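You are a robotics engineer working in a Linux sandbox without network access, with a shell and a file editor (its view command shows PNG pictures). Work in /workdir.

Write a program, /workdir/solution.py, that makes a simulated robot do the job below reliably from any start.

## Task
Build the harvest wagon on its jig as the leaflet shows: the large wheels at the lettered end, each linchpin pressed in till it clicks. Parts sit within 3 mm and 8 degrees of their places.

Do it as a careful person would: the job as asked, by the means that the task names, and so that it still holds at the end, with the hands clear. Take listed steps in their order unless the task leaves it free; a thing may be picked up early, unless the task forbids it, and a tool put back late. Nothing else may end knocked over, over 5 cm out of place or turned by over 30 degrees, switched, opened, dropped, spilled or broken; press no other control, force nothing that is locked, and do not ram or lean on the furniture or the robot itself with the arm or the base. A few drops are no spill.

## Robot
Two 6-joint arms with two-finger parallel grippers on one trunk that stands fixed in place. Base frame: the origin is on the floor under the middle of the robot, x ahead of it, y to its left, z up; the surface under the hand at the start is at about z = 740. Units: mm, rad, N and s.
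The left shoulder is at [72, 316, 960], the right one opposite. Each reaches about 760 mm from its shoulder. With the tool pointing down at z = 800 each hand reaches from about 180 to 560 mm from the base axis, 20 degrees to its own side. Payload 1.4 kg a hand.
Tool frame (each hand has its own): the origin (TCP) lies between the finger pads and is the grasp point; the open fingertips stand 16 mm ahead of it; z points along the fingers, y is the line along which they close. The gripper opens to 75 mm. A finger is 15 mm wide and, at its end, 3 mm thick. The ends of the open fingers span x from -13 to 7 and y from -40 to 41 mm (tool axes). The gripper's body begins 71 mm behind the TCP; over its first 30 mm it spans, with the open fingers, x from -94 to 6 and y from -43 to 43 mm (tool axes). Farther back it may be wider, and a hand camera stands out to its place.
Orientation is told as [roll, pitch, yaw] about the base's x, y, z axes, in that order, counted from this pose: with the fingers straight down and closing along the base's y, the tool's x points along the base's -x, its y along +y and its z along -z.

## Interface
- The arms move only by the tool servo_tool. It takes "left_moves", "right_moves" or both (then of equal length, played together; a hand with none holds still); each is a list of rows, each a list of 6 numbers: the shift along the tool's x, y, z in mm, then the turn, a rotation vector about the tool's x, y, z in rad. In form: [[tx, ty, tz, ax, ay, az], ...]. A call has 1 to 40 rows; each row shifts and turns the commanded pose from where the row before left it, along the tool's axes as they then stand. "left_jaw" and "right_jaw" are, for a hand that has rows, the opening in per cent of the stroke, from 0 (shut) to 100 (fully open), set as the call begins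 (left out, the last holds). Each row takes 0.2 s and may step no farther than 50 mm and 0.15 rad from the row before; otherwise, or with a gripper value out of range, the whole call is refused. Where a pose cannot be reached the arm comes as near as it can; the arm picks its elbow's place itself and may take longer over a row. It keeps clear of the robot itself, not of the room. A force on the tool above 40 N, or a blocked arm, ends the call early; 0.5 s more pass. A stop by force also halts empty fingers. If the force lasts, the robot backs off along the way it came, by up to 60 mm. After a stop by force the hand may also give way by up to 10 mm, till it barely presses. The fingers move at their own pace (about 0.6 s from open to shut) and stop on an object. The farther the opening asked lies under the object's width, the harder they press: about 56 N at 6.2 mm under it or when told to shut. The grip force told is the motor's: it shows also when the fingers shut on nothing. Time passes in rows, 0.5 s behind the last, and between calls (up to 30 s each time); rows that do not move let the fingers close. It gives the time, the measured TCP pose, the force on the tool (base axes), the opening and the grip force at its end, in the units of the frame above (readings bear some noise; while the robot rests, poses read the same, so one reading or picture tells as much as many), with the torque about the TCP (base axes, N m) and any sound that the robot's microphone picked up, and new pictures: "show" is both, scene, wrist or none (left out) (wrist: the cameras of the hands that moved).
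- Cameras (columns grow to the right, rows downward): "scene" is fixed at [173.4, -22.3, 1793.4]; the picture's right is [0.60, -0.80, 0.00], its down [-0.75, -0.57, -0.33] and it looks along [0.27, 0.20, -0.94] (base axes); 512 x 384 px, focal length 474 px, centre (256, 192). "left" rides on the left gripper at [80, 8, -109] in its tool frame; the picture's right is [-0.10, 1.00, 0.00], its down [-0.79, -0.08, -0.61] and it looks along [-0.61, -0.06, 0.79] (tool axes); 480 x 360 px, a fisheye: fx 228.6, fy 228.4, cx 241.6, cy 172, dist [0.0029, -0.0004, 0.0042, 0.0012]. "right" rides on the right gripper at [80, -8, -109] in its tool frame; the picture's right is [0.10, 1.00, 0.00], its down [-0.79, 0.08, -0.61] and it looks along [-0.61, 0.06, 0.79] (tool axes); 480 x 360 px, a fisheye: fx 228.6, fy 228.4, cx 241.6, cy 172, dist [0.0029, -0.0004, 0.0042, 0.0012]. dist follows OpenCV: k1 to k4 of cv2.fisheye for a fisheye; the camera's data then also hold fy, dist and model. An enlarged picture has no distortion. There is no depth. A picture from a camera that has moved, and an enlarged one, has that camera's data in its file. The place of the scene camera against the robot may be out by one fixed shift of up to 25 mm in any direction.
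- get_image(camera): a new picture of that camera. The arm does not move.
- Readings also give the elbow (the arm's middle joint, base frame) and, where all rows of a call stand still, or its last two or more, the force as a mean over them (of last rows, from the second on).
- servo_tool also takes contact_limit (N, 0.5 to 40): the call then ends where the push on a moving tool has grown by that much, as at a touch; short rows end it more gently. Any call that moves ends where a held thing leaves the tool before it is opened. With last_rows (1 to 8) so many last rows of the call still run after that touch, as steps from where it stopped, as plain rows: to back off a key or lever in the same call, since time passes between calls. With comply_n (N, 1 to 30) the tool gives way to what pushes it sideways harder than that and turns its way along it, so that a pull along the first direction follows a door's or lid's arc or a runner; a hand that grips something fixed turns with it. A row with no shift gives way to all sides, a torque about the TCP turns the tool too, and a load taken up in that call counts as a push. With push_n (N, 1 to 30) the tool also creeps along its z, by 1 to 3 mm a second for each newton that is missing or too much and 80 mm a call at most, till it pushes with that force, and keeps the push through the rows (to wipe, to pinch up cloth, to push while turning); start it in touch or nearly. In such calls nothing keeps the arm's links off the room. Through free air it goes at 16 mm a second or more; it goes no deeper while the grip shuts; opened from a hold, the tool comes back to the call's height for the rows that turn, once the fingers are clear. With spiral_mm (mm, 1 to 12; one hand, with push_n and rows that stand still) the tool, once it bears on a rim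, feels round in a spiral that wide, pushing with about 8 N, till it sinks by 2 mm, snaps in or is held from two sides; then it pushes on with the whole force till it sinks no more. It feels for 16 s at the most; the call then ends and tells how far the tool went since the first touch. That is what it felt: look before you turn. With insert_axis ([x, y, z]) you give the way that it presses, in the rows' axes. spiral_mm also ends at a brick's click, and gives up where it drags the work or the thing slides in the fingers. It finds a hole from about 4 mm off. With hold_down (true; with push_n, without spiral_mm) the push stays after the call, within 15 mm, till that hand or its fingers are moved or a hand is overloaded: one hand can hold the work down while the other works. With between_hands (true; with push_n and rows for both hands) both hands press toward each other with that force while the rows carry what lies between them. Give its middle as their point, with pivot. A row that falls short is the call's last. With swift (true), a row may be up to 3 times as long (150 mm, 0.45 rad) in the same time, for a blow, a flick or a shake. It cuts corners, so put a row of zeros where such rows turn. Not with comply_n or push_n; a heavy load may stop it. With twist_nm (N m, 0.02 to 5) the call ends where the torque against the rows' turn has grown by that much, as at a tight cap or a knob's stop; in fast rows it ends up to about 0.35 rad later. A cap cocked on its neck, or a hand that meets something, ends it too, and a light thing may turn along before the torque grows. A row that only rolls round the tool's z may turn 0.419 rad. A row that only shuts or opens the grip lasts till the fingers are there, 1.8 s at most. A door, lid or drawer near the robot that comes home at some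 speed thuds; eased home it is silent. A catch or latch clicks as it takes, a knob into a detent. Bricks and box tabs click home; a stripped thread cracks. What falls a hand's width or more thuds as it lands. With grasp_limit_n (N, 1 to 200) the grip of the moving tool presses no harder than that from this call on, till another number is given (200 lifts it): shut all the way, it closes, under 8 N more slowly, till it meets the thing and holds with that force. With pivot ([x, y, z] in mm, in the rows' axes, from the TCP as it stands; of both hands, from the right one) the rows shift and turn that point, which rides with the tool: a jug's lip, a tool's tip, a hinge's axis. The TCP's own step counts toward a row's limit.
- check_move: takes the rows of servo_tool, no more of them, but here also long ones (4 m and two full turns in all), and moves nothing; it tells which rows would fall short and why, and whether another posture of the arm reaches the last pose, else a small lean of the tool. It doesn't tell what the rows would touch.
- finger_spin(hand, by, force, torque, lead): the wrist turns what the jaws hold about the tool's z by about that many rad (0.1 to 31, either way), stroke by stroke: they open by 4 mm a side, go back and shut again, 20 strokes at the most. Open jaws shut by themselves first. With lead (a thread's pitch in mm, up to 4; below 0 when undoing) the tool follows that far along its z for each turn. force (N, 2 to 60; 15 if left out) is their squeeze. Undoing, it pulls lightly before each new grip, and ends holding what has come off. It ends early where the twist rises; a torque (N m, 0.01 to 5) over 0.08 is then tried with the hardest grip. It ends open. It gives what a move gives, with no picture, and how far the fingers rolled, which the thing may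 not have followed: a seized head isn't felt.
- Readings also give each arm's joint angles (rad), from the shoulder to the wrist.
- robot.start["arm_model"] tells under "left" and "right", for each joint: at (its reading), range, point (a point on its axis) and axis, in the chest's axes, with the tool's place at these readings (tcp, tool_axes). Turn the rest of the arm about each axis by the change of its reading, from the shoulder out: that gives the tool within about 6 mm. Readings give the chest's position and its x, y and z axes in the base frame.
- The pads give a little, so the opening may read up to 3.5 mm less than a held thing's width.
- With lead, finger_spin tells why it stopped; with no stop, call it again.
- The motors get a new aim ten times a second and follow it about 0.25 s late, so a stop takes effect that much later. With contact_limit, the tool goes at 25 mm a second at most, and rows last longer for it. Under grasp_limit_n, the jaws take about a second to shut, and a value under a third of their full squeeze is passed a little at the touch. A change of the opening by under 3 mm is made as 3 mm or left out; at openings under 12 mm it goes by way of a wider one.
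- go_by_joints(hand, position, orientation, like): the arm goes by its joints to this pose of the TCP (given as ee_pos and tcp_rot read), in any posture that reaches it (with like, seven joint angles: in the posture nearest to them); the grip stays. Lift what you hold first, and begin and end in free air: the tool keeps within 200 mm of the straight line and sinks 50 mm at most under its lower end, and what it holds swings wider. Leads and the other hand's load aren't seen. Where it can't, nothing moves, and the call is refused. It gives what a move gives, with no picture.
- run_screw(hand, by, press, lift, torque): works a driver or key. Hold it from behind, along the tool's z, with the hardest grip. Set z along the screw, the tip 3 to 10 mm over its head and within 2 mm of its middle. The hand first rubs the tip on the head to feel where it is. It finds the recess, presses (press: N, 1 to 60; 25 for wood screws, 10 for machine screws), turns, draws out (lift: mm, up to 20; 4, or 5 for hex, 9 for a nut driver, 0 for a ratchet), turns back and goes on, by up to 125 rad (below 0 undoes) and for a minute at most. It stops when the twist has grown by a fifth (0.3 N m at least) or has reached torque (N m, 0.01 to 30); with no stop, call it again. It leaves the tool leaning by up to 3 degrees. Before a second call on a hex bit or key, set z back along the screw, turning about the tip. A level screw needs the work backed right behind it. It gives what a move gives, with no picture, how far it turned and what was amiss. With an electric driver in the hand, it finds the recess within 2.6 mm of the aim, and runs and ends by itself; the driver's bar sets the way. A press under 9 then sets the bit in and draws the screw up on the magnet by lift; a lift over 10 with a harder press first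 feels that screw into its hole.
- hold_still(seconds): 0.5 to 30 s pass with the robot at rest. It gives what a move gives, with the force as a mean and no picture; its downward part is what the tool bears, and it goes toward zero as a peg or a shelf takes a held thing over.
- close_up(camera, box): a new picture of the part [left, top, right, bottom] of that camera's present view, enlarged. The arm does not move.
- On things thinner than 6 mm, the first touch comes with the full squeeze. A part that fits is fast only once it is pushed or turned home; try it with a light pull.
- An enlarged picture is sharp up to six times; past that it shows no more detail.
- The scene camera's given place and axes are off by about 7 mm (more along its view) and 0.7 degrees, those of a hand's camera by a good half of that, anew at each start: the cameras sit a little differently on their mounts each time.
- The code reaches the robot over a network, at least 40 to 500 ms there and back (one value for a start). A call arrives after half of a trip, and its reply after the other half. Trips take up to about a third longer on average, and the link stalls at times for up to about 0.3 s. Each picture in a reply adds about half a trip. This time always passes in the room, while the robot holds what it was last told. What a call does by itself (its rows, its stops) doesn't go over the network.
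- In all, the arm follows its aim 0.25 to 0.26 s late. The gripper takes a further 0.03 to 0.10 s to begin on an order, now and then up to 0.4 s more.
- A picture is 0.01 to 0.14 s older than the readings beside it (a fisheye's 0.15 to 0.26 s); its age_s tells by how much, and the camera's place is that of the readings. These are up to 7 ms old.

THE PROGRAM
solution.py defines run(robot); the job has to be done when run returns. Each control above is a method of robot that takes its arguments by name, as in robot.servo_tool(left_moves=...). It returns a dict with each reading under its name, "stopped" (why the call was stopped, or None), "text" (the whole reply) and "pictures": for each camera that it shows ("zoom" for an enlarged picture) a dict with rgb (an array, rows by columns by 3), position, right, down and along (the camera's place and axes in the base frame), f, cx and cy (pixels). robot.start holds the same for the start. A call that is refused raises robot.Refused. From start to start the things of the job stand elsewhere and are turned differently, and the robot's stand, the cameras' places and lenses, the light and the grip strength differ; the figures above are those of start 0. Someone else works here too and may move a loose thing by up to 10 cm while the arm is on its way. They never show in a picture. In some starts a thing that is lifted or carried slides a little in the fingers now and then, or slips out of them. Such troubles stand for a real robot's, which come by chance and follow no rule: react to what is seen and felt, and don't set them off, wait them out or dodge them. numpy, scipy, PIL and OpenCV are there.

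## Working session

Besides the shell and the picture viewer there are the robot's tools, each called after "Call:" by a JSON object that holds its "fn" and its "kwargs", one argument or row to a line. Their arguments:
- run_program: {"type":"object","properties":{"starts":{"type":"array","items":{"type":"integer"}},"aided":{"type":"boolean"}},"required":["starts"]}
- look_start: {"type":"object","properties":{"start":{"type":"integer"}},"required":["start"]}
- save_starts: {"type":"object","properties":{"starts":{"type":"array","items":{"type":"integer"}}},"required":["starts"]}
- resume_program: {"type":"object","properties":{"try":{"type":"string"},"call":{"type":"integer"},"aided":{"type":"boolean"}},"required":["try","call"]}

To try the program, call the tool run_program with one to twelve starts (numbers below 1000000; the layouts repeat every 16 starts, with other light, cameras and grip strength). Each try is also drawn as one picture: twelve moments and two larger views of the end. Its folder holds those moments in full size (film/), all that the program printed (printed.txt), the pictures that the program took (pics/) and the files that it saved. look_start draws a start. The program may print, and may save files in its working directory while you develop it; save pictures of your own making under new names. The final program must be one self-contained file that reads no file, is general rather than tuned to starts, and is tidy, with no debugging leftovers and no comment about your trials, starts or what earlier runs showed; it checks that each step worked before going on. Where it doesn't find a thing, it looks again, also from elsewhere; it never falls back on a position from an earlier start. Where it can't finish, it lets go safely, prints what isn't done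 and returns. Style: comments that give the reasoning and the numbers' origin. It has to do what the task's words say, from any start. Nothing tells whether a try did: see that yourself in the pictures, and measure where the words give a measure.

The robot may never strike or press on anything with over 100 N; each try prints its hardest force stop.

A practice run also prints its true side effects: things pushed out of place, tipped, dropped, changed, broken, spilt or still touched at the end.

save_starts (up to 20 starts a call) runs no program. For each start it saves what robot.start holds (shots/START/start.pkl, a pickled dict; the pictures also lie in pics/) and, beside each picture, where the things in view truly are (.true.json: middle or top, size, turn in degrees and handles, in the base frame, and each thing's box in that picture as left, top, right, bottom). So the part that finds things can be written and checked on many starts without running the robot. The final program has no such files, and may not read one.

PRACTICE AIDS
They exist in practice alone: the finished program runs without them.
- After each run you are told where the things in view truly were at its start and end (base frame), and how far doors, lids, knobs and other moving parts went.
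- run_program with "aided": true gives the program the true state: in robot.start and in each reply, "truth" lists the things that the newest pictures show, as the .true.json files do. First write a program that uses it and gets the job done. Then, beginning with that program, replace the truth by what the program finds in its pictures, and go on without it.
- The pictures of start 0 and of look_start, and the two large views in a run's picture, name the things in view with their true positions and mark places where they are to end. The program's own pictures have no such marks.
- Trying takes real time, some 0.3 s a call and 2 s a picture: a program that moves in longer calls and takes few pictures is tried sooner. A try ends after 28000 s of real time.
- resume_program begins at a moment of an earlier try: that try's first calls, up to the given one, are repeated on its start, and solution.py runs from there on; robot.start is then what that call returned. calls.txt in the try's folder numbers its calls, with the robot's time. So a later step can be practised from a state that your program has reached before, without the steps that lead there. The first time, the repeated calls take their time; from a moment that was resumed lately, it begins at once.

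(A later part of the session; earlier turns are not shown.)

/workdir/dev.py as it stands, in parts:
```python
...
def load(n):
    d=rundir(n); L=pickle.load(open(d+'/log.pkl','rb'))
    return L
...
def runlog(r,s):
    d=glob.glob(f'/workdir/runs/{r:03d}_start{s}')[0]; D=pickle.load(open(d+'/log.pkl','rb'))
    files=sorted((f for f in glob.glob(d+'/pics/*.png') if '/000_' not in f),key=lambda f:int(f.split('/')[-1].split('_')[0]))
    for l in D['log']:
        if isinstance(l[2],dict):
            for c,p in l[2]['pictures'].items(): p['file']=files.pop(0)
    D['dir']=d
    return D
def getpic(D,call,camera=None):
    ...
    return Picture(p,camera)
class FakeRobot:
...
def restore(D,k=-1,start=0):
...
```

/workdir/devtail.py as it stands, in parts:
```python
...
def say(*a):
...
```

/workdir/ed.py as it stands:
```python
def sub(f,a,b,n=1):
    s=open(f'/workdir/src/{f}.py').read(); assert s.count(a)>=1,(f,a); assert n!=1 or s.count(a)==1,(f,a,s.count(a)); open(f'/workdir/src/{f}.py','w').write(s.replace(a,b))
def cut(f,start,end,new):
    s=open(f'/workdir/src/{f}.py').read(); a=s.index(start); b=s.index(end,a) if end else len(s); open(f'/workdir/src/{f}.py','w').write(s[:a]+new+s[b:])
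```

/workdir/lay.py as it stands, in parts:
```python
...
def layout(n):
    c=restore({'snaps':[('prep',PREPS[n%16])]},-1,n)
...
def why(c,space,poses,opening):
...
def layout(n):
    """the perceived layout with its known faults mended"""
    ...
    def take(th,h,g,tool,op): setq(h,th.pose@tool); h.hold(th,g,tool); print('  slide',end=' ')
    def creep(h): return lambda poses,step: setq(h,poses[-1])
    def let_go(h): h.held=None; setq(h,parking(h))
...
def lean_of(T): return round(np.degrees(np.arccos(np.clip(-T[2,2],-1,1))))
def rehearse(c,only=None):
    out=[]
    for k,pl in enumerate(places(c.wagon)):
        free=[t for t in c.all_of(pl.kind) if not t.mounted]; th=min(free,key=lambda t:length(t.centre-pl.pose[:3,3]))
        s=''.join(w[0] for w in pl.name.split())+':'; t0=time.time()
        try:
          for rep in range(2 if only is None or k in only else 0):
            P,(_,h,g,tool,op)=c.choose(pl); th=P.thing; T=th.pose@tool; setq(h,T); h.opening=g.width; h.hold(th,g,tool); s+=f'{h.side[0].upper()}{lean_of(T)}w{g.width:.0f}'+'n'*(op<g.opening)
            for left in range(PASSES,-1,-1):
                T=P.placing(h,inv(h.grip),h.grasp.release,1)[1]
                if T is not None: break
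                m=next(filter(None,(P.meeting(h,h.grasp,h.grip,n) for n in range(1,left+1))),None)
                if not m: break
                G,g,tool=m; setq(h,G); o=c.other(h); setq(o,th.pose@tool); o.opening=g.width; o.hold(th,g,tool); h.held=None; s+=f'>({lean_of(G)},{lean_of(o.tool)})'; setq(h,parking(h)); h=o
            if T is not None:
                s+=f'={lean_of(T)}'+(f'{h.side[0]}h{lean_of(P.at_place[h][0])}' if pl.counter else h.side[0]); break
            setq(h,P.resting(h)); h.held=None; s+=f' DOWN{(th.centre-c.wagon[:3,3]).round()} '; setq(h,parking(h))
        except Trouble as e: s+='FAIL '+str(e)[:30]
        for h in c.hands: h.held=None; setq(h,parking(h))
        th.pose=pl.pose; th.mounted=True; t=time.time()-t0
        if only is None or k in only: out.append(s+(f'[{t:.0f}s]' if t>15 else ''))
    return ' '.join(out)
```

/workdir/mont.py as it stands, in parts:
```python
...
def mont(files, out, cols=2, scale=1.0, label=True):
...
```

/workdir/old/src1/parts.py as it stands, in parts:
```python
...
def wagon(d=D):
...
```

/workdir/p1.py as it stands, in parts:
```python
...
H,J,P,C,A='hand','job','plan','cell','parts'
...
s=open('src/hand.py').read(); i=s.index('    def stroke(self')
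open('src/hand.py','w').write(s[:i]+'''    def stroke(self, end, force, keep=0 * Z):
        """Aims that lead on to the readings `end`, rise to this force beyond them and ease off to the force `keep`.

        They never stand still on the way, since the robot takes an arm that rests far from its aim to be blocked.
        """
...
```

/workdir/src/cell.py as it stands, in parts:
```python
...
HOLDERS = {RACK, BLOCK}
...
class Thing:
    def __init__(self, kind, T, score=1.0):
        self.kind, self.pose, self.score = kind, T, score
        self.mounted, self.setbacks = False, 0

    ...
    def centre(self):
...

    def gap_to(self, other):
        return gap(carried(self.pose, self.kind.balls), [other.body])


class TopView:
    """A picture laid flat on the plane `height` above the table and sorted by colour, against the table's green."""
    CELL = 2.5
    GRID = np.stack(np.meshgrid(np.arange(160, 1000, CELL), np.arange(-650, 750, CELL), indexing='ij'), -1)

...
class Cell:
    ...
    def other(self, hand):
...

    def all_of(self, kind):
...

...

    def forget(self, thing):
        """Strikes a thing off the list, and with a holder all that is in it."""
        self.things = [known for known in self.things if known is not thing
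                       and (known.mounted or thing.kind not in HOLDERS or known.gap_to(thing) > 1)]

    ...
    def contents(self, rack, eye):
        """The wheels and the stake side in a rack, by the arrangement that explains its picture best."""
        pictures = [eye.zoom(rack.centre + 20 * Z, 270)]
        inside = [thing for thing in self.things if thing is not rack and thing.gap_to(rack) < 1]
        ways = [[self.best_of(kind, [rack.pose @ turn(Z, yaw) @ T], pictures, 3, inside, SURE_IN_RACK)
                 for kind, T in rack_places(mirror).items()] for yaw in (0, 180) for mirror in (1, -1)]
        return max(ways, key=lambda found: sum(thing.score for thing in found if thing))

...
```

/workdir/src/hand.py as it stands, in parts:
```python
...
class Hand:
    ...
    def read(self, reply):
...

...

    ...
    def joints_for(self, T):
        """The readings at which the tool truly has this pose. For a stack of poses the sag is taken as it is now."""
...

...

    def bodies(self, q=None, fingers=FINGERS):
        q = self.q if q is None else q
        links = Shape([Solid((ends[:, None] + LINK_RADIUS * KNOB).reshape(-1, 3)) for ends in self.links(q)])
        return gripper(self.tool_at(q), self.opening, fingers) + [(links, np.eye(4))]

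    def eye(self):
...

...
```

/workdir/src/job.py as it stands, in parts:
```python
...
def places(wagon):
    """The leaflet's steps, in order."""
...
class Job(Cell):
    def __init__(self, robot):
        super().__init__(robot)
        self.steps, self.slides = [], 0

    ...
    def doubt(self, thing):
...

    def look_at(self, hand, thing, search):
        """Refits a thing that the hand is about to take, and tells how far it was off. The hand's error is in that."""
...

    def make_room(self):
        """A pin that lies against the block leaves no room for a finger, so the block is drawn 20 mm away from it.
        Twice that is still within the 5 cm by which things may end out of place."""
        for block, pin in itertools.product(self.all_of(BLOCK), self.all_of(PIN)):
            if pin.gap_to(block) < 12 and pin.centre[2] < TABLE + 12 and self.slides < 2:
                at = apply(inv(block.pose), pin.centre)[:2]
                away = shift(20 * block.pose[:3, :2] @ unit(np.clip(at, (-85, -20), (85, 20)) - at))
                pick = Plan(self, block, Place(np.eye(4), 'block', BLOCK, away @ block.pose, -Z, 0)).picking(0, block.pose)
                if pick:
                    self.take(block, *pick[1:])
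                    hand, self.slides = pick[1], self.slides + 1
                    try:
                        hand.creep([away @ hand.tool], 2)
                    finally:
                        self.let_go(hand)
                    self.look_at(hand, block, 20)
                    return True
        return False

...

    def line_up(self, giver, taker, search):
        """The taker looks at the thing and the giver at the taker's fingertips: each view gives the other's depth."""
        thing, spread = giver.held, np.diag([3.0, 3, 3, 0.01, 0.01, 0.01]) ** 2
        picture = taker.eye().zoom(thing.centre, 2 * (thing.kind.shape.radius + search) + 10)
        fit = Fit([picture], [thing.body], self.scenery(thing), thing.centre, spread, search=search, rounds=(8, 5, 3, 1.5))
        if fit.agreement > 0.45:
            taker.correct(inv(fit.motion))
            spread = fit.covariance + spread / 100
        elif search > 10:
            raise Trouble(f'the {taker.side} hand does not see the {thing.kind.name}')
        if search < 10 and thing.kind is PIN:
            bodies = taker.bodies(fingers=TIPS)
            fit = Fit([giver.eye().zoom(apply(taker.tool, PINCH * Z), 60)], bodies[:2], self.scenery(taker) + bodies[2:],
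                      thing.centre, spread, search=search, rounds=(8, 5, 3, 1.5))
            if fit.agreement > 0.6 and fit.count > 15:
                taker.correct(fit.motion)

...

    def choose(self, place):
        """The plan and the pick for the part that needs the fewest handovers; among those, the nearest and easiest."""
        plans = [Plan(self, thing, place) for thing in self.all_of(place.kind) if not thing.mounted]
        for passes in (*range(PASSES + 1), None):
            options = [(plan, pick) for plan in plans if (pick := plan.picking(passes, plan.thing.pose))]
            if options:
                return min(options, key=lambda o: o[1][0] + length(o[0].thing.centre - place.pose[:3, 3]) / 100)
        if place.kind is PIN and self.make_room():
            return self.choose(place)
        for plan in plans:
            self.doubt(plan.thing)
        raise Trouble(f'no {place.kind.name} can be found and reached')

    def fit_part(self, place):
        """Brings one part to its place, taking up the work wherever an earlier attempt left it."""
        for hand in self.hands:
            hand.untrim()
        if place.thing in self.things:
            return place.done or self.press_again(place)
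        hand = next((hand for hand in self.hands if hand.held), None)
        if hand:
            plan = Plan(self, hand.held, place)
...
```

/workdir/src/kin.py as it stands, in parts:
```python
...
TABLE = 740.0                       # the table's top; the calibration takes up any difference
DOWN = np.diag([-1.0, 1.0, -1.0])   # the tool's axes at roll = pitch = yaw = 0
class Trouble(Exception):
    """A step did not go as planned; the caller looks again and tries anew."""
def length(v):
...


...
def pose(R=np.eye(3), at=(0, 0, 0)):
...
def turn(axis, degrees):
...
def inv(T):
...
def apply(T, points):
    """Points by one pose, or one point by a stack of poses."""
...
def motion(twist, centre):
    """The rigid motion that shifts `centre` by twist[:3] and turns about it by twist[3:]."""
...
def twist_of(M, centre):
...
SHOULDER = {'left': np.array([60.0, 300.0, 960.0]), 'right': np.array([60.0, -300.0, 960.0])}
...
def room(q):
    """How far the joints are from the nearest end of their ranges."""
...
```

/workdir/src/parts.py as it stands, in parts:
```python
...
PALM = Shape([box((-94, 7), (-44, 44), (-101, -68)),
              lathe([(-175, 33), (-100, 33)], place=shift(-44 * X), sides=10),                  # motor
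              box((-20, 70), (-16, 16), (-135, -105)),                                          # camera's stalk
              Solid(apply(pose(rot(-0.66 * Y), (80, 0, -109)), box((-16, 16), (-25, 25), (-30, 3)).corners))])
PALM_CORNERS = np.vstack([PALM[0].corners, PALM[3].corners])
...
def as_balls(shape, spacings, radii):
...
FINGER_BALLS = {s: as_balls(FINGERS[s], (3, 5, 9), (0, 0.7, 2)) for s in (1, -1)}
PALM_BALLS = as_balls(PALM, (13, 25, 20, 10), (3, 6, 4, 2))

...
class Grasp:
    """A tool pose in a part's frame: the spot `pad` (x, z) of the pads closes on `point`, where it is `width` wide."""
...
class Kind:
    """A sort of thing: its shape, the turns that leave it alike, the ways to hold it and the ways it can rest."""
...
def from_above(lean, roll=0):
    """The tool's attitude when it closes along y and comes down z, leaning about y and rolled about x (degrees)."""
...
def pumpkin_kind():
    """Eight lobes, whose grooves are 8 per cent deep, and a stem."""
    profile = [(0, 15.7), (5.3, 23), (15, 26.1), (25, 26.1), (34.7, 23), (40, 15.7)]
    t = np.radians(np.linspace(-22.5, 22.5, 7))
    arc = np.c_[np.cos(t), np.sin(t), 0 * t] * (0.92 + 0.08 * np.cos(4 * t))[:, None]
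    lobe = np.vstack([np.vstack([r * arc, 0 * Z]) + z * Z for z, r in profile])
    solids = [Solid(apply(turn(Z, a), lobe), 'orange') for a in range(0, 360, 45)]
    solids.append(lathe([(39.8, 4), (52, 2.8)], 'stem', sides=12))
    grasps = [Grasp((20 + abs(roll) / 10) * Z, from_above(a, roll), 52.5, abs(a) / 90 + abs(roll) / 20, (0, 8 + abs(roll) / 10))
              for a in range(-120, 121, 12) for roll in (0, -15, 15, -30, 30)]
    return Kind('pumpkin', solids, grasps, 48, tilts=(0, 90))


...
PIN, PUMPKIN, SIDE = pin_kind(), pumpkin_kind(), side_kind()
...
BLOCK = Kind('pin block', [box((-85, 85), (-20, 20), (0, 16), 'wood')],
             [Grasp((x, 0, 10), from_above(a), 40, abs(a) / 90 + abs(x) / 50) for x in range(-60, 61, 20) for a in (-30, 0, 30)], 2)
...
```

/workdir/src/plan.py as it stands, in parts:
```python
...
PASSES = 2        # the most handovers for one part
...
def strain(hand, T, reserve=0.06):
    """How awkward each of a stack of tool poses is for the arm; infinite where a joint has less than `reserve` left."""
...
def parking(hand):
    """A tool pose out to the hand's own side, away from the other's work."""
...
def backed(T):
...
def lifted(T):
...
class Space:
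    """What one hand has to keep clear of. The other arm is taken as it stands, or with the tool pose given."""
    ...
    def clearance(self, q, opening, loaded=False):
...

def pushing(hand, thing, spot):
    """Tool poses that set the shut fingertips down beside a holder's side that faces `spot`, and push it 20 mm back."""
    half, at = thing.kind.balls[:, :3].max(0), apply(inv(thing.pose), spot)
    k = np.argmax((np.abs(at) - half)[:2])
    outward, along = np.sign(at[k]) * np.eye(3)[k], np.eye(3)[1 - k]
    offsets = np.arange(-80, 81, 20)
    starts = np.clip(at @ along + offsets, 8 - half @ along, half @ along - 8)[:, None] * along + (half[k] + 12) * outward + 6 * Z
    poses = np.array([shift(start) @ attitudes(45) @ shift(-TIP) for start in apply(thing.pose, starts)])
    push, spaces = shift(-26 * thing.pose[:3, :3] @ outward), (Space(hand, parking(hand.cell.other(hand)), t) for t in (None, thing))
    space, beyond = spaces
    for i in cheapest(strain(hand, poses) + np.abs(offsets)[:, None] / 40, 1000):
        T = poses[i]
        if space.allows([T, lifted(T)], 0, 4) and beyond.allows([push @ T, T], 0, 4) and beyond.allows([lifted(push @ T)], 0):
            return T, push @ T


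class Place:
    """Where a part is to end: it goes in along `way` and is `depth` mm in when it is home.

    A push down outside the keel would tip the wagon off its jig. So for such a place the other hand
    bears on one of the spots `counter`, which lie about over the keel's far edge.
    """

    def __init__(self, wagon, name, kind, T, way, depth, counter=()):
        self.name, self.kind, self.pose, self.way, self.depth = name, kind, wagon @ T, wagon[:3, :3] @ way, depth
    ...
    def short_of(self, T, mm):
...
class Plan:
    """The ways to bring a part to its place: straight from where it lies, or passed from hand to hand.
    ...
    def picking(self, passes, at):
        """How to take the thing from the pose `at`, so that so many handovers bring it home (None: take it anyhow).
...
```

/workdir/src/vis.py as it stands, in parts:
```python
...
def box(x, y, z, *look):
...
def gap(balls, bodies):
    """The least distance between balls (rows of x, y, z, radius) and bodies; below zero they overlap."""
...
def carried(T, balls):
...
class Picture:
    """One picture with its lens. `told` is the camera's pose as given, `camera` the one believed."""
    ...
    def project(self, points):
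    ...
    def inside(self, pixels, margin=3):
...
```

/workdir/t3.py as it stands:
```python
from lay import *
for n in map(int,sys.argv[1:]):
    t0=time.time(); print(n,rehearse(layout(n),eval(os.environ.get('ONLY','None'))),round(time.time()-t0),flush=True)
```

```bash
cd /workdir; export OMP_NUM_THREADS=1; cat > t36.py <<'E'
from lay import *
from collections import Counter
R=Rotation.random(600000,random_state=1).as_matrix(); R=R[(R[:,2,2]<-.05)&(np.abs(R[:,2,1])<.8)]
for n in (5,8):
    c=layout(n); PL=places(c.wagon)
    for pl in PL[:8]:
        th=min((t for t in c.all_of(pl.kind) if not t.mounted),key=lambda t:length(t.centre-pl.pose[:3,3])); th.pose=pl.pose; th.mounted=True
    th=c.all_of(PUMPKIN)[0]; h=c.hands[0]; ctr=apply(th.pose,20*Z); print(n,apply(inv(c.base),ctr).round(),length((apply(inv(c.base),ctr)-SHOULDER['left'])[:2]))
    sp=Space(h,parking(c.other(h)),th)
    for pz in (10,13,16,19):
      for px in (0,4):
        T=np.tile(np.eye(4),(len(R),1,1)); T[:,:3,:3]=R; T[:,:3,3]=ctr-R@(px,0,pz)
        low=np.min([apply(T,(x,s*31.5,16))[:,2] for x in(-3.8,7) for s in(1,-1)],0)
        cost=strain(h,T,.02); ok=np.isfinite(cost)&(low>739.5); C=Counter(); good=[]
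        idx=np.nonzero(ok)[0]; np.random.default_rng(0).shuffle(idx)
        for i in idx[:150]:
            y=why(c,sp,[T[i],backed(T[i])],58) or why(c,sp,[T[i],lifted(T[i])],58); C[y]+=1
            if y is None: good.append((round(float(room(h.joints_for(T[i]))),3),'incl',round(np.degrees(np.arcsin(T[i,2,1]))),'lean',lean_of(T[i]),'a',round(np.degrees(np.arctan2(T[i,2,0],-T[i,2,2]))),'low',round(low[i],1),h.joints_for(T[i]).round(2).tolist()))
        print(pz,px,ok.sum(),dict(C.most_common(4))); [print('    ',*g) for g in sorted(good)[::-1][:2]]
E
timeout 560 python3 t36.py; python3 -c "
import pickle;s=pickle.load(open('shots/0/start.pkl','rb'))
print([(j['range']) for j in s['arm_model']['left']['joints']] if 'joints' in s['arm_model']['left'] else s['arm_model']['left'])"
```

```text
5 [729.  75. 750.] 706.0186791960994
10 0 191 {'palm-small wheel[0]@0': 82, 'palm-rack[0]@0': 30, 'palm-wagon[0]@0': 26, 'palm-small wheel[3]@0': 8}
10 4 384 {'palm-small wheel[0]@0': 50, 'palm-wagon[0]@0': 49, 'palm-rack[0]@0': 35, 'palm-linchpin[0]@0': 8}
13 0 419 {'palm-small wheel[0]@0': 66, 'palm-wagon[0]@0': 36, 'palm-rack[0]@0': 31, 'palm-linchpin[0]@0': 5}
13 4 723 {'palm-wagon[0]@0': 51, 'palm-rack[0]@0': 45, 'palm-small wheel[0]@0': 41, 'palm-linchpin[0]@0': 5}
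16 0 949 {'palm-wagon[0]@0': 55, 'palm-small wheel[0]@0': 41, 'palm-rack[0]@0': 22, 'palm-wagon[1]@1': 9}
16 4 1324 {'palm-wagon[0]@0': 55, 'palm-small wheel[0]@0': 36, 'palm-rack[0]@0': 27, 'palm-wagon[1]@0': 9}
19 0 2096 {'palm-wagon[0]@0': 45, 'palm-small wheel[0]@0': 29, 'palm-rack[0]@0': 20, 'palm-wagon[1]@0': 14}
19 4 2649 {'palm-wagon[0]@0': 48, 'palm-small wheel[0]@0': 24, 'palm-wagon[1]@0': 22, 'palm-rack[0]@0': 20}
8 [739.  35. 755.] 729.0106995607032
10 0 0 {}
10 4 0 {}
13 0 0 {}
13 4 13 {'finger-room[0]@0': 7, 'palm-rack[0]@0': 3, 'palm-room[0]@0': 2, 'palm-linchpin[0]@1': 1}
16 0 11 {'palm-rack[0]@0': 7, 'palm-room[0]@0': 3, 'palm-wagon[15]@1': 1}
16 4 83 {'palm-rack[0]@0': 40, 'finger-room[0]@0': 14, 'palm-linchpin[0]@1': 11, 'palm-room[0]@0': 8}
     0.165 incl -34 lean 60 a -52 low 740.3 [0.41, 1.47, 0.59, 0.11, 1.92, 0.94]
     0.065 incl -31 lean 58 a -52 low 741.4 [0.4, 1.51, 0.49, 0.2, 1.9, 0.89]
19 0 112 {'palm-rack[0]@0': 47, 'finger-room[0]@0': 17, 'finger-rack[0]@0': 17, 'palm-wagon[15]@1': 8}
     0.144 incl -31 lean 58 a -52 low 740.2 [0.41, 1.48, 0.56, 0.15, 1.9, 0.89]
     0.086 incl -28 lean 58 a -53 low 741.7 [0.41, 1.5, 0.51, 0.19, 1.89, 0.81]
19 4 288 {'palm-rack[0]@0': 55, 'finger-room[0]@0': 17, None: 17, 'palm-linchpin[0]@1': 15}
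     0.222 incl -35 lean 59 a -51 low 741.4 [0.39, 1.44, 0.64, 0.1, 1.87, 0.94]
     0.218 incl -34 lean 60 a -52 low 741.8 [0.41, 1.45, 0.64, 0.09, 1.93, 0.94]
{'at': [-0.90164, 0.05236, 0.0, 1.66679, 1.41895, 1.58249, -0.90076], 'range': [[-2.58309, 3.01942], [-1.53589, 2.05949], [0.0, 0.0], [0.03491, 3.05433], [-1.53589, 1.53589], [0.03491, 3.10669], [-2.05949, 2.05949]], 'point': [[60.0, 300.0, -40.9], [72.4, 315.7, 0.0], [72.4, 315.7, 0.0], [81.0, 326.5, 263.6], [236.8, 523.5, 286.8], [261.5, 554.7, 212.9], [236.7, 524.1, 177.5]], 'axis': [[0.0, 0.0, -1.0], [-0.7843, 0.6203, 0.0], [0.0, 0.0, 0.0], [-0.7843, 0.6203, 0.0], [-0.7843, 0.6203, 0.0], [0.6203, 0.7843, 0.0035], [0.007, -0.01, 0.9999]], 'slides': [False, False, False, False, False, False, False], 'tcp': [191.8, 525.4, 46.8], 'tool_axes': [[-1.0, -0.0009, 0.007], [-0.0008, 1.0, 0.01], [-0.007, 0.01, -0.9999]]}
```

```bash
cd /workdir; export OMP_NUM_THREADS=1; cat > t36.py <<'E'
from lay import *
from collections import Counter
R=Rotation.random(2000000,random_state=1).as_matrix(); R=R[(R[:,2,2]<-.05)&(np.abs(R[:,2,1])<.27)]
for n in (5,8):
    c=layout(n); PL=places(c.wagon)
    for pl in PL[:8]:
        th=min((t for t in c.all_of(pl.kind) if not t.mounted),key=lambda t:length(t.centre-pl.pose[:3,3])); th.pose=pl.pose; th.mounted=True
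    th=c.all_of(PUMPKIN)[0]; h=c.hands[0]; ctr=apply(th.pose,47.5*Z); print(n,ctr.round(1))
    sp=Space(h,parking(c.other(h)),th)
    for px,pz in ((2,13),):
        T=np.tile(np.eye(4),(len(R),1,1)); T[:,:3,:3]=R; T[:,:3,3]=ctr-R@(px,0,pz)
        cost=strain(h,T,.04); ok=np.isfinite(cost); C=Counter(); good=[]
        idx=np.nonzero(ok)[0]; np.random.default_rng(0).shuffle(idx)
        for i in idx[:500]:
            y=why(c,sp,[T[i],backed(T[i])],14) or why(c,sp,[T[i],lifted(T[i])],14); C[y]+=1
            if y is None: good.append((round(float(room(h.joints_for(T[i]))),3),'gap',round(sp.clearance(h.joints_for(T[i]),14),1),'incl',round(np.degrees(np.arcsin(T[i,2,1]))),'lean',lean_of(T[i]),'a',round(np.degrees(np.arctan2(T[i,2,0],-T[i,2,2]))),'az',round(np.degrees(np.arctan2(T[i,1,2],T[i,0,2]))),h.joints_for(T[i]).round(2).tolist()))
        print(pz,px,ok.sum(),dict(C.most_common(7))); [print('    ',*g) for g in sorted(good)[::-1][:8]]
E
timeout 560 python3 t36.py; python3 -c "
import cv2
from mont import mont
mont([cv2.imread(f'shots/{n}/pics/000_scene.png') for n in (5,8,9,14)],'v/a.png',2,1.4)" 2>&1 | tail -1; ls shots/5 shots/5/pics
```

```text
5 [709.8  73.6 788.5]
13 2 2990 {'palm-small wheel[0]@0': 243, 'palm-wagon[0]@0': 135, 'palm-rack[0]@0': 60, 'palm-small wheel[3]@0': 33, None: 15, 'palm-linchpin[0]@0': 11, 'palm-wagon[1]@0': 1}
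     0.366 gap 4.3 incl -12 lean 60 a -59 az -1 [0.38, 1.31, 0.79, 0.03, 1.88, 0.47]
     0.356 gap 2.3 incl -9 lean 60 a -60 az -1 [0.39, 1.32, 0.78, 0.03, 1.9, 0.42]
     0.339 gap 5.1 incl -11 lean 60 a -59 az 0 [0.39, 1.32, 0.76, 0.05, 1.9, 0.47]
     0.306 gap 3.0 incl -6 lean 60 a -60 az 2 [0.4, 1.34, 0.73, 0.07, 1.94, 0.4]
     0.299 gap 6.5 incl -11 lean 59 a -58 az 0 [0.39, 1.33, 0.72, 0.09, 1.9, 0.47]
     0.238 gap 7.8 incl -15 lean 58 a -57 az 4 [0.39, 1.36, 0.66, 0.16, 1.95, 0.61]
     0.212 gap 5.1 incl -15 lean 59 a -58 az 7 [0.41, 1.37, 0.63, 0.17, 2.01, 0.63]
     0.177 gap 5.5 incl -11 lean 59 a -58 az 6 [0.41, 1.39, 0.6, 0.19, 2.0, 0.55]
8 [726.   61.1 787.3]
13 2 935 {'palm-rack[0]@0': 487, 'palm-rack[0]@1': 6, 'palm-room[0]@0': 4, None: 2, 'palm-linchpin[0]@1': 1}
     0.084 gap 3.8 incl -14 lean 65 a -64 az 5 [0.45, 1.48, 0.5, 0.11, 2.04, 0.54]
     0.062 gap 5.7 incl -16 lean 64 a -63 az 5 [0.45, 1.49, 0.48, 0.14, 2.04, 0.56]
shots/5:
pics
start.pkl

shots/5/pics:
000_left.json
000_left.png
000_left.true.json
000_right.json
000_right.png
000_right.true.json
000_scene.json
000_scene.png
000_scene.true.json
```

View /workdir/v/a.png

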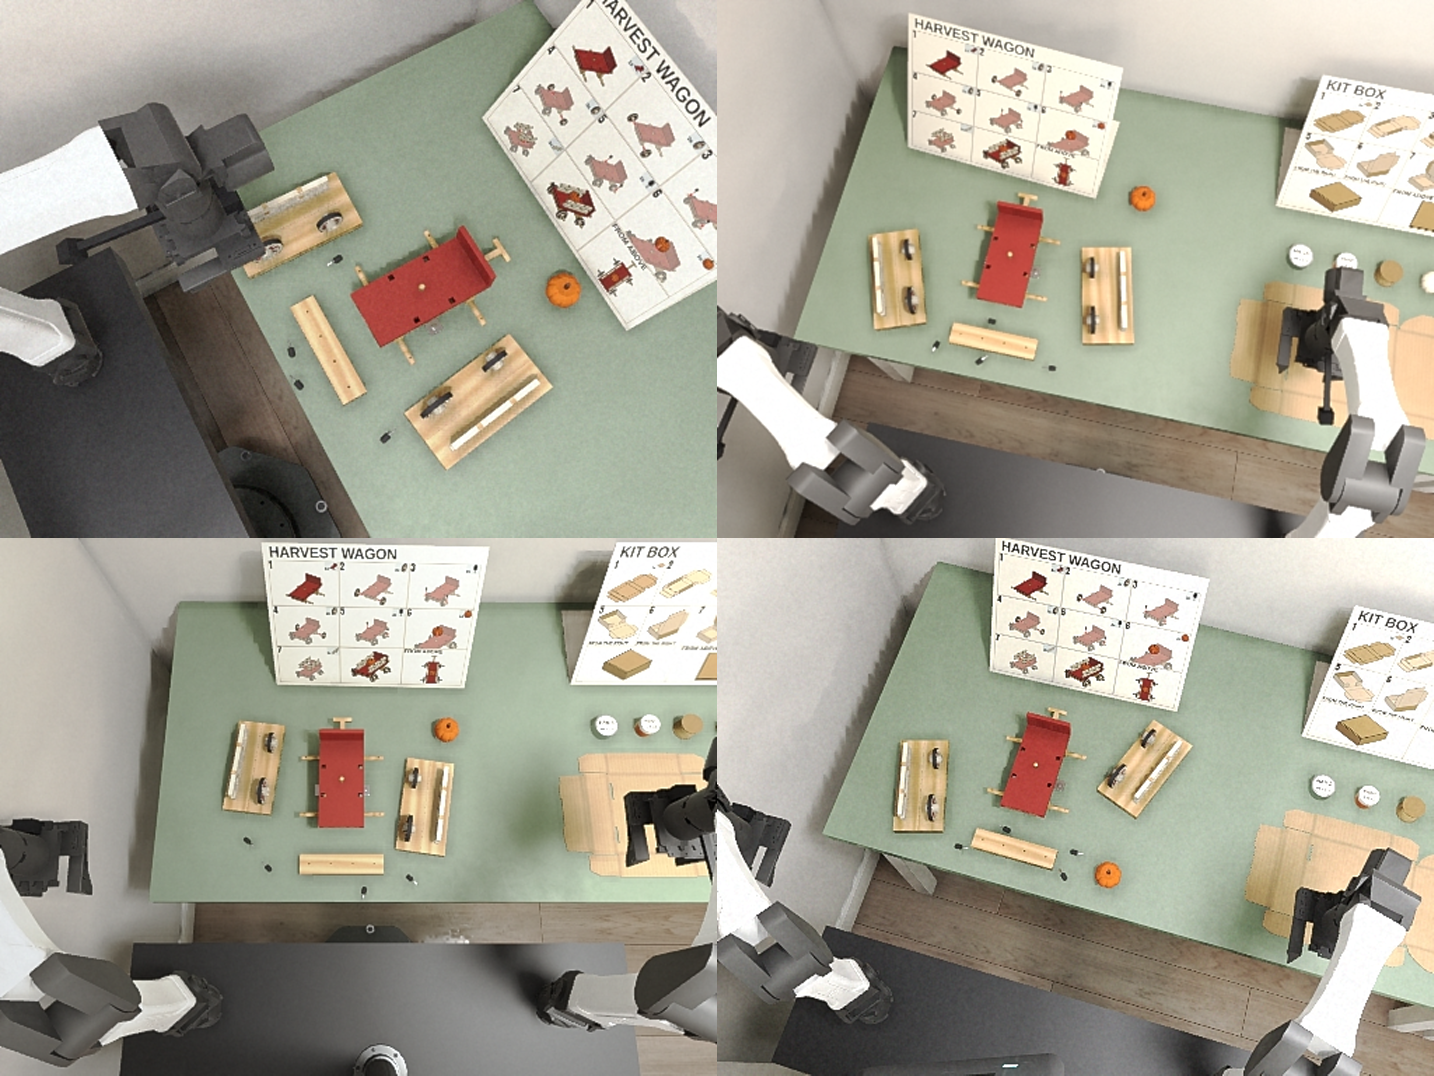

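```bash
cd /workdir; export OMP_NUM_THREADS=1; cat > t37.py <<'E'
from dev import *
ims=[]
for n,side in ((5,0),(8,1),(9,1),(0,1),(2,0),(3,1)):
    c=Job(FakeRobot(n)); h=c.hands[side]; pic=Picture(c.robot.start['pictures']['scene']); h.errors=np.zeros(15)
    T=h.tool; ctr=pic.project(apply(T,(50,0,-109)))[0]; k=6
    im=cv2.resize(pic.colour.astype(np.uint8)[:,:,::-1],None,fx=k,fy=k,interpolation=cv2.INTER_CUBIC).copy()
    for s in PALM:
        P=((pic.project(apply(T,s.corners))+.5)*k).astype(np.int32); cv2.polylines(im,[cv2.convexHull(P)],True,(0,0,255),1)
    im=cv2.copyMakeBorder(im,400,400,400,400,0); u,v=(ctr*k+400).astype(int); ims.append(cv2.resize(im[max(v-380,0):v+380,max(u-380,0):u+380],(480,480)))
mont(ims,'v/a.png',3,1)
# views of the other hand's camera
for s in (51,58):
    D=runlog(33,s); out=[]
    for i,(name,k,o) in enumerate(D['log']):
        if name=='get_image' and k['camera']!='scene':
            me=k['camera']; ot='left' if me=='right' else 'right'; last=[l[2] for l in D['log'][:i] if l[0]=='servo_tool']
            if not last: continue
            o2=last[-1]; T=pose(Rotation.from_euler('xyz',o2[ot+'_tcp_rot']).as_matrix()@DOWN,o2[ot+'_ee_pos']); p=getpic(D,i+1); P=apply(T,(80,0,-109))
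            if p.inside(p.project(P),30)[0] and length(P-p.camera[:3,3])<300: out.append((i+1,round(length(P-p.camera[:3,3]))))
    print(s,out)
E
python3 t37.py
```

```text
51 [(360, 226), (370, 225)]
58 [(142, 219)]
```

View /workdir/v/a.png

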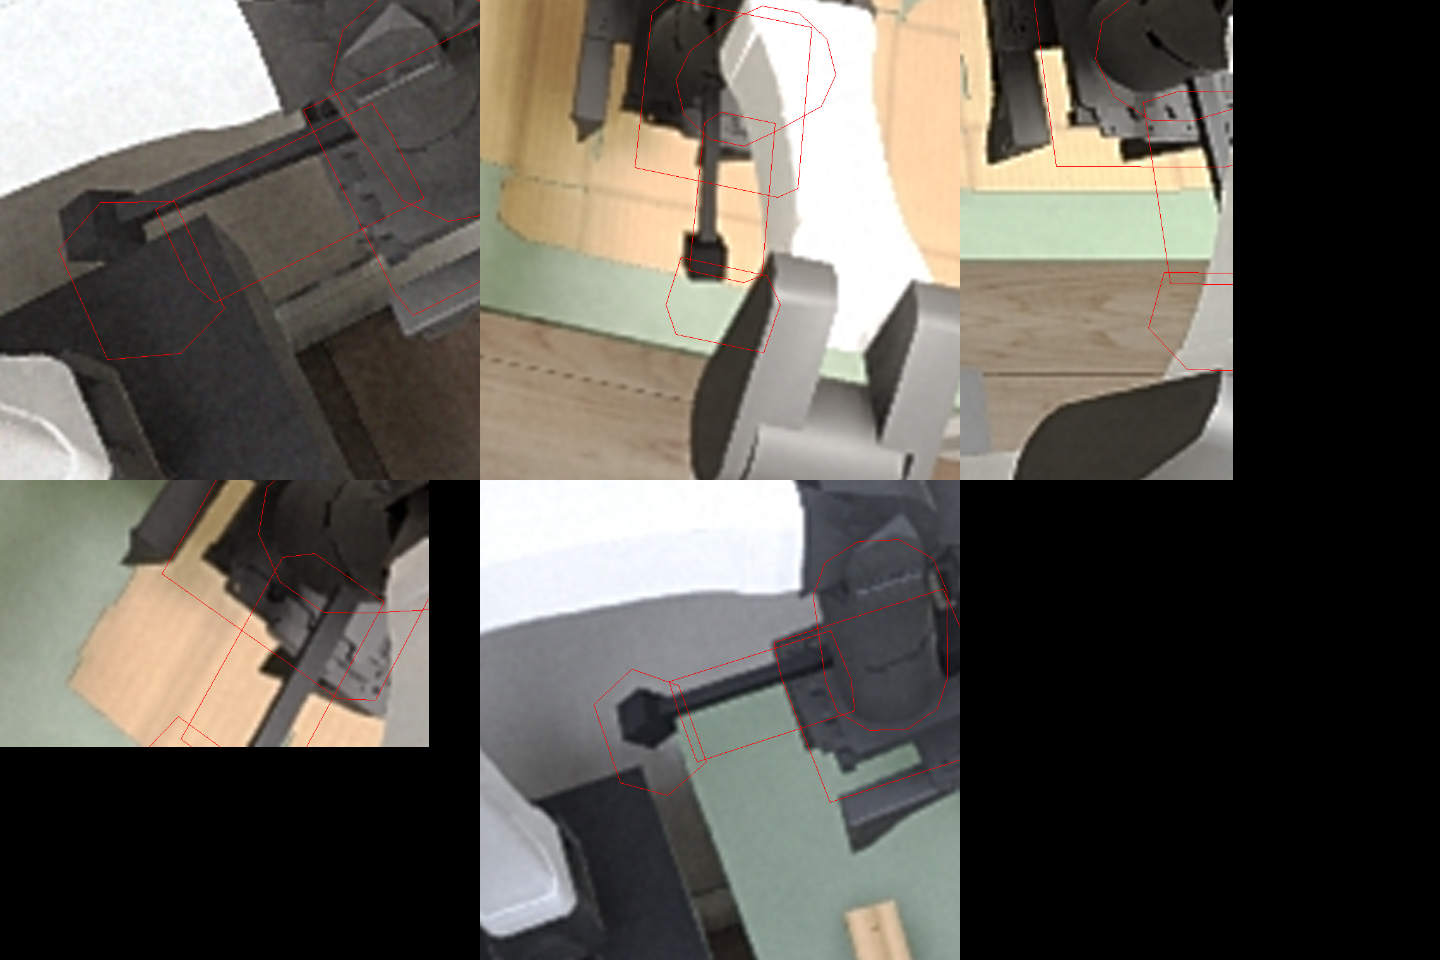

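```bash
cd /workdir; export OMP_NUM_THREADS=1; cat > t37.py <<'E'
from dev import *
ims=[]
print({n:[Job(FakeRobot(n)).hands[k].seat[:3,3].round().tolist() for k in (0,1)] for n in range(0,16,2)})
for s,n in ((51,360),(51,370),(58,142)):
    D=runlog(33,s); c=restore(D,'prep',s); o=[l[2] for l in D['log'][:n] if l[0]=='servo_tool'][-1]
    for h in c.hands: h.read(o)
    me=c.hands[D['log'][n-1][1]['camera']=='right']; ot=c.other(me); pic=getpic(D,n,D['cams'][n]); T=ot.tool; k=4
    im=cv2.resize(np.clip(255*(pic.colour/255)**.6,0,255).astype(np.uint8)[:,:,::-1],None,fx=k,fy=k,interpolation=cv2.INTER_CUBIC).copy()
    cube=apply(T@ot.mount,box((-10,10),(-10,10),(-21,-1)).corners)
    for cs,col in [(apply(T,s.corners),(0,0,255)) for s in PALM]+[(cube,(0,255,255))]:
        P=((pic.project(cs)+.5)*k).astype(np.int32); cv2.polylines(im,[cv2.convexHull(P)],True,col,1)
    im=cv2.copyMakeBorder(im,400,400,400,400,0); u,v=(pic.project(apply(T,(50,0,-109)))[0]*k+400).astype(int); ims.append(im[v-280:v+280,u-280:u+280])
mont(ims,'v/a.png',3,1)
E
python3 t37.py
```

```text
{0: [[79.0, 8.0, -110.0], [80.0, -8.0, -110.0]], 2: [[81.0, 7.0, -110.0], [80.0, -8.0, -109.0]], 4: [[80.0, 6.0, -110.0], [80.0, -8.0, -109.0]], 6: [[81.0, 9.0, -110.0], [80.0, -8.0, -110.0]], 8: [[80.0, 6.0, -110.0], [80.0, -8.0, -109.0]], 10: [[79.0, 9.0, -110.0], [80.0, -8.0, -109.0]], 12: [[78.0, 7.0, -110.0], [80.0, -8.0, -109.0]], 14: [[79.0, 8.0, -110.0], [80.0, -8.0, -110.0]]}
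```

View /workdir/v/a.png

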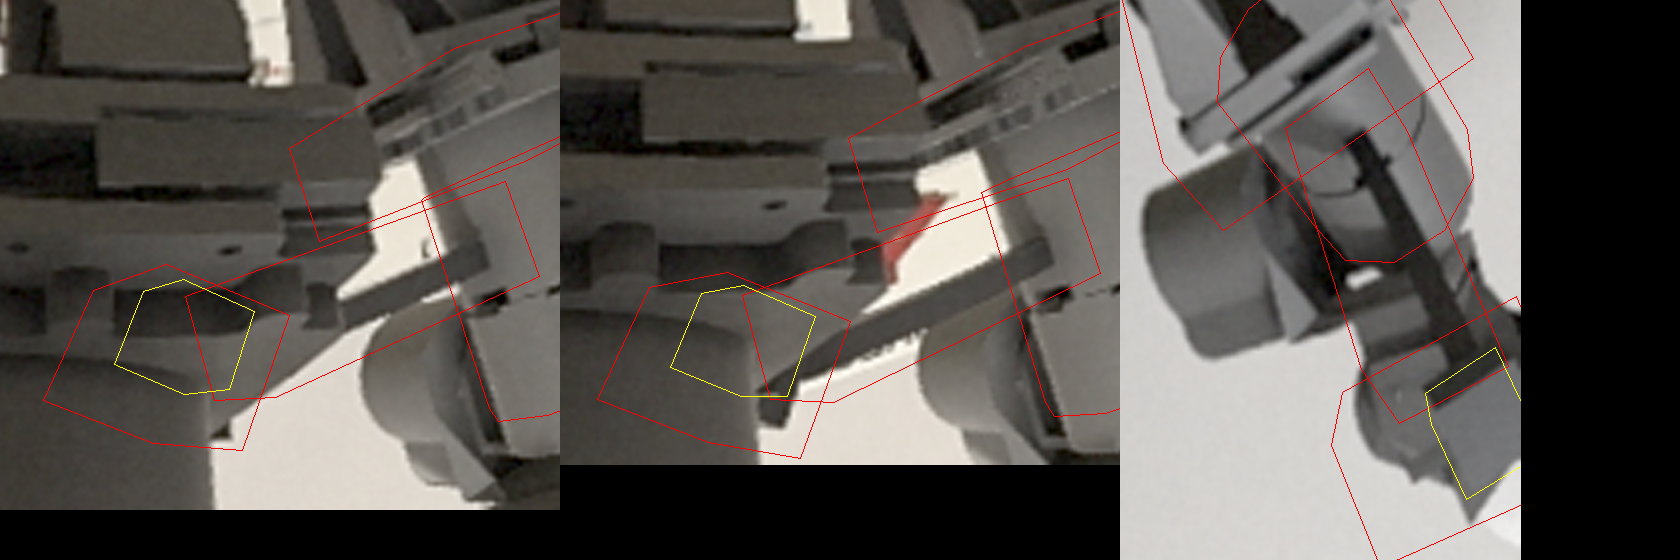

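```bash
cd /workdir; export OMP_NUM_THREADS=1; python3 - <<'E'
from ed import *
sub('parts',"box((-20, 70), (-16, 16), (-135, -105)),  ","box((-20, 80), (-13, 13), (-130, -114)),  ")
sub('parts',"box((-16, 16), (-25, 25), (-30, 3)).corners","box((-12, 12), (-20, 20), (-26, 0)).corners")
sub('parts',"as_balls(PALM, (13, 25, 20, 10), (3, 6, 4, 2))","as_balls(PALM, (13, 25, 15, 10), (3, 6, 3, 2))")
sub('parts',"""    return Kind('pumpkin'""","""    # Farthest off, only the stem can be reached: the hand has to lie so flat that its camera needs the stem's height.
    grasps += [Grasp(48 * Z, from_above(a), 6.5, 2, (2, 13)) for a in range(-68, -47, 2)]
    return Kind('pumpkin'""")
E
sed -i 's/<.27)\]/<.04)]/; s/47.5\*Z/48*Z/; s/2000000/3000000/' t36.py; timeout 300 python3 t36.py; ONLY='[8]' timeout 250 python3 t3.py 5 8
```

```text
5 [709.8  73.6 789. ]
13 2 767 {'palm-small wheel[0]@0': 236, 'palm-wagon[0]@0': 139, 'palm-rack[0]@0': 58, 'palm-small wheel[3]@0': 38, 'palm-linchpin[0]@0': 14, None: 5, 'palm-wagon[1]@0': 4}
     0.202 gap 4.4 incl 1 lean 61 a -61 az 5 [0.42, 1.39, 0.62, 0.13, 2.01, 0.3]
     0.198 gap 6.8 incl -2 lean 60 a -60 az 5 [0.42, 1.39, 0.62, 0.14, 2.0, 0.34]
     0.176 gap 2.3 incl -1 lean 62 a -62 az 9 [0.44, 1.41, 0.6, 0.13, 2.08, 0.36]
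     0.132 gap 9.4 incl -2 lean 60 a -60 az 6 [0.42, 1.41, 0.55, 0.2, 2.02, 0.37]
     0.094 gap 4.2 incl 2 lean 61 a -61 az 9 [0.44, 1.44, 0.51, 0.2, 2.08, 0.31]
8 [726.   61.1 787.8]
13 2 301 {'palm-rack[0]@0': 274, None: 14, 'palm-stake side[0]@0': 11, 'palm-rack[0]@1': 2}
     0.162 gap 2.3 incl -2 lean 62 a -62 az -21 [0.36, 1.43, 0.58, 0.09, 1.56, 0.05]
     0.146 gap 2.9 incl 2 lean 61 a -61 az -23 [0.36, 1.43, 0.57, 0.11, 1.51, -0.06]
     0.136 gap 2.1 incl -1 lean 62 a -62 az -27 [0.34, 1.44, 0.56, 0.11, 1.44, -0.04]
     0.116 gap 3.4 incl 0 lean 61 a -61 az -27 [0.34, 1.45, 0.54, 0.12, 1.44, -0.06]
     0.114 gap 4.4 incl -2 lean 61 a -61 az -21 [0.36, 1.44, 0.53, 0.13, 1.55, 0.04]
     0.113 gap 4.1 incl 0 lean 61 a -61 az -26 [0.35, 1.45, 0.53, 0.13, 1.47, -0.04]
     0.1 gap 5.5 incl 0 lean 61 a -61 az -20 [0.37, 1.45, 0.52, 0.14, 1.57, 0.02]
     0.099 gap 3.8 incl 0 lean 61 a -61 az -27 [0.34, 1.45, 0.52, 0.14, 1.43, -0.05]
5 p:L62w6=62l 2
8 p:L62w6=62l 2
```

```bash
cd /workdir; export OMP_NUM_THREADS=1; (ONLY='[4,5,6,7]' timeout 500 python3 t3.py 9 & ONLY='[0,1,2,3,4,5,6,7]' timeout 500 python3 t3.py 14; wait); cat t21.py; tail -12 v/diag.txt | cut -c1-700
```

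```text
9 flw:L8w44=0l frw:L30w9>(62,66)=45r fll:R21w3n>(34,45)=0lh15 frl:L17w3>(34,35)=30rh15 23
14 rlw:L0w56=0l rrw:R33w56=37r rll:L45w11=45lh54 rrl:L17w3>(45,70)=60rh21[53s] flw:L8w44=23l frw:FAIL no small wheel can be found an fll:L30w11=60lh34 frl:L17w3>(30,46)=60rh15 83
from lay import *
from collections import Counter
for n in map(int,sys.argv[1:]):
    c=layout(n); PL=places(c.wagon); place=PL[7]
    for pl in PL[:7]:
        th=min((t for t in c.all_of(pl.kind) if not t.mounted),key=lambda t:length(t.centre-pl.pose[:3,3])); th.pose=pl.pose; th.mounted=True
    holder,placer=c.hands
    tools=PIN.alike[:, None] @ np.array([g.tool for g in PIN.grasps if g.width==11]); poses=(place.pose@tools).reshape(-1,4,4)
    cost=np.maximum(strain(placer,poses),strain(placer,place.short_of(poses,13))); sp=Space(placer,parking(holder)); C=Counter()
    for i, in cheapest(cost,5000):
        q=placer.joints_for(poses[i]); e=q+placer.push(q,-31*Z)
        w=why(c,sp,[poses[i],backed(poses[i])],15) or (why(c,sp,place.lane(poses[i]),15) and 'lane:'+why(c,sp,place.lane(poses[i]),15))
        C[(lean_of(poses[i]),w or ('OK' if room(e)>.02 else f'lead{np.argmin(np.minimum(e-LOWEST,HIGHEST-e))+1}'))]+=1
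    print(n,sorted(C.items()))
5 [710.  74. 767.] axis [-0.  0.  1.] OK {} {}
8 [726.  61. 766.] axis [ 0. -0.  1.] OK {} {}
9 [591. 234. 769.] axis [0.1 1.  0. ] OK {'l44:OK': 12, 'l9:OK': 31} 
9 [514. -71. 769.] axis [0.1 1.  0. ] OK {'l9:OK': 20, 'r44:OK': 16, 'r9:OK': 37} 
14 [748.   6. 769.] axis [ 0.4  0.9 -0. ] OK {} {'r44:finger-rack[0]@0': 30, 'l44:finger-rack[0]@0': 17}
14 [584. 420. 768.] axis [-0.3  1.  -0. ] OK {'l44:OK': 20, 'l9:OK': 32} 
5 [557.  31. 769.] axis [-0.1  1.   0. ] OK {'l9:OK': 20, 'r9:OK': 16} 
5 [452. 349. 769.] axis [ 0.1  1.  -0. ] OK {'l9:OK': 45, 'l44:OK': 47} 
14 [((60, 'finger-small wheel[3]@0'), 9), ((60, 'palm-linchpin[0]@0'), 2), ((60, 'palm-rack[0]@0'), 7)]
```

```bash
cd /workdir; export OMP_NUM_THREADS=1; python3 - <<'E'
from ed import *
cut('plan','def pushing(','class Place:','')
cut('job','    def make_room(self):','    def line_up(','''    def drag(self, holder, good):
        """Draws a holder by the least that makes `good()` true: the block by itself, a rack by its stake side."""
        load = [thing for thing in self.things if thing.rides_on(holder)]
        handle = next((thing for thing in load if thing.kind in (BLOCK, SIDE)), None)
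        others, poses = self.bodies(*load) + self.leaflet, [thing.pose for thing in load]
        least = min(gap(carried(holder.pose, holder.kind.balls), others) - 1, 2)

        def move(M):
            for thing, T in zip(load, poses):
                thing.pose = M @ T

        for mm, spin, way in itertools.product((20, 40) if handle else (), (0, 0.35, -0.35), range(0, 360, 45)):
            M = motion(np.r_[mm * turn(Z, way)[:3, 0], 0, 0, spin], holder.centre)
            move(M)
            # Things may end 5 cm and 30 degrees out of place; the table's front edge is 235 mm before the wagon's middle.
            total = twist_of(holder.pose @ inv(holder.found), holder.found[:3, 3])
            fine = (length(total[:3]) < 42 and length(total[3:]) < 0.4 and holder.centre[0] > self.wagon[0, 3] - 205
                    and gap(carried(holder.pose, holder.kind.balls), others) > least and good())
            move(np.eye(4))
            pick = fine and Plan(self, handle, Place(np.eye(4), '', handle.kind, M @ handle.pose, -Z, 0)).picking(0, handle.pose)
            if pick and room(pick[1].joints_for(M @ handle.pose @ pick[3])) > 0.02:
                say('drag', holder.kind.name, mm, spin, way)  #D
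                hand = pick[1]
                self.take(handle, *pick[1:])
                try:
                    hand.creep([M @ hand.tool], 2)
                finally:
                    self.let_go(hand)
                    move(M)
                self.look_at(hand, handle, 8)
                return True
        return False

    def clear_lane(self, place):
        """A rack may stand so near that a wheel would come down on it before the axle's tip."""
        mouth = carried(place.short_of(place.pose, place.depth + 6), place.kind.balls)
        for holder in self.holders():
            if gap(mouth, [holder.body]) < 1.5:
                self.drag(holder, lambda: gap(mouth, [holder.body]) > 10)

    def make_room(self, place, thing):
        """A pin may lie too close to a holder for a finger, and a rack may hold a wheel too far off."""
        for holder in self.holders():
            if thing.rides_on(holder):
                return self.drag(holder, lambda: self.best_pick([Plan(self, thing, place)]))
            if thing.gap_to(holder) < 12 and self.drag(holder, lambda: thing.gap_to(holder) > 17):
                return True
        return False

''')
cut('job','    def choose(self, place):','    def fit_part(','''    def best_pick(self, plans):
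        """The plan and the pick that need the fewest handovers; among those, the nearest part and the easiest way."""
        for passes in (*range(PASSES + 1), None):
            options = [(plan, pick) for plan in plans if (pick := plan.picking(passes, plan.thing.pose))]
            if options:
                return min(options, key=lambda o: o[1][0] + length(o[0].thing.centre - o[0].place.pose[:3, 3]) / 100)

    def choose(self, place):
        loose = [thing for thing in self.all_of(place.kind) if not thing.mounted]
        best = self.best_pick([Plan(self, thing, place) for thing in loose])
        if best:
            return best
        if any(self.make_room(place, thing) for thing in loose):
            return self.choose(place)
        for thing in loose:
            self.doubt(thing)
        raise Trouble(f'no {place.kind.name} can be found and reached')

''')
sub('job','        self.steps, self.slides = [], 0','        self.steps = []')
sub('cell','''        self.kind, self.pose, self.score = kind, T, score
''','''        self.kind, self.pose, self.found, self.score = kind, T, T, score
''')
sub('cell','''        return gap(carried(self.pose, self.kind.balls), [other.body])
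''','''        return gap(carried(self.pose, self.kind.balls), [other.body])

    def rides_on(self, other):
        """Whether it moves when the other does: it is the other, or it stands in that holder."""
        return self is other or (other.kind in HOLDERS and not self.mounted and self.centre[2] > TABLE + 12
                                 and self.gap_to(other) < 1)
''')
cut('cell','    def forget(self','    def bodies(self','''    def holders(self):
        return [thing for thing in self.things if thing.kind in HOLDERS]

    def forget(self, thing):
        self.things = [known for known in self.things if not known.rides_on(thing)]

''')
sub('cell','inside = [thing for thing in self.things if thing is not rack and thing.gap_to(rack) < 1]','inside = [thing for thing in self.things if thing is not rack and thing.rides_on(rack)]')
s=open('lay.py').read()
s=s.replace("          for rep in range(2 if only is None or k in only else 0):\n","          for rep in range(2 if only is None or k in only else 0):\n            c.clear_lane(pl)\n")
open('lay.py','w').write(s)
E
(ONLY='[5,6,7]' timeout 550 python3 t3.py 14 & ONLY='[0,1,4,5]' timeout 550 python3 t3.py 13 3; wait)
```

```text
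drag rack 40 0 45
  slide 13 rlw:L0w56=23l rrw:L15w56=8l flw:L8w44=8l frw:R7w9>(62,82)=23l 16
drag rack 20 0 225
  slide 3 rlw:L0w56=0l rrw:L8w56=8l flw:L7w44=0l frw:L8w44=15l 10
drag rack 20 0 180
  slide 14 frw:L60w9 DOWN[ -96. -229.   15.] R29w44 DOWN[ -96. -230.   13.] [16s] fll:L45w11=45lh34 frl:R15w11 DOWN[ -96. -205.    6.] R15w11 DOWN[ -96. -205.    5.]  28
```

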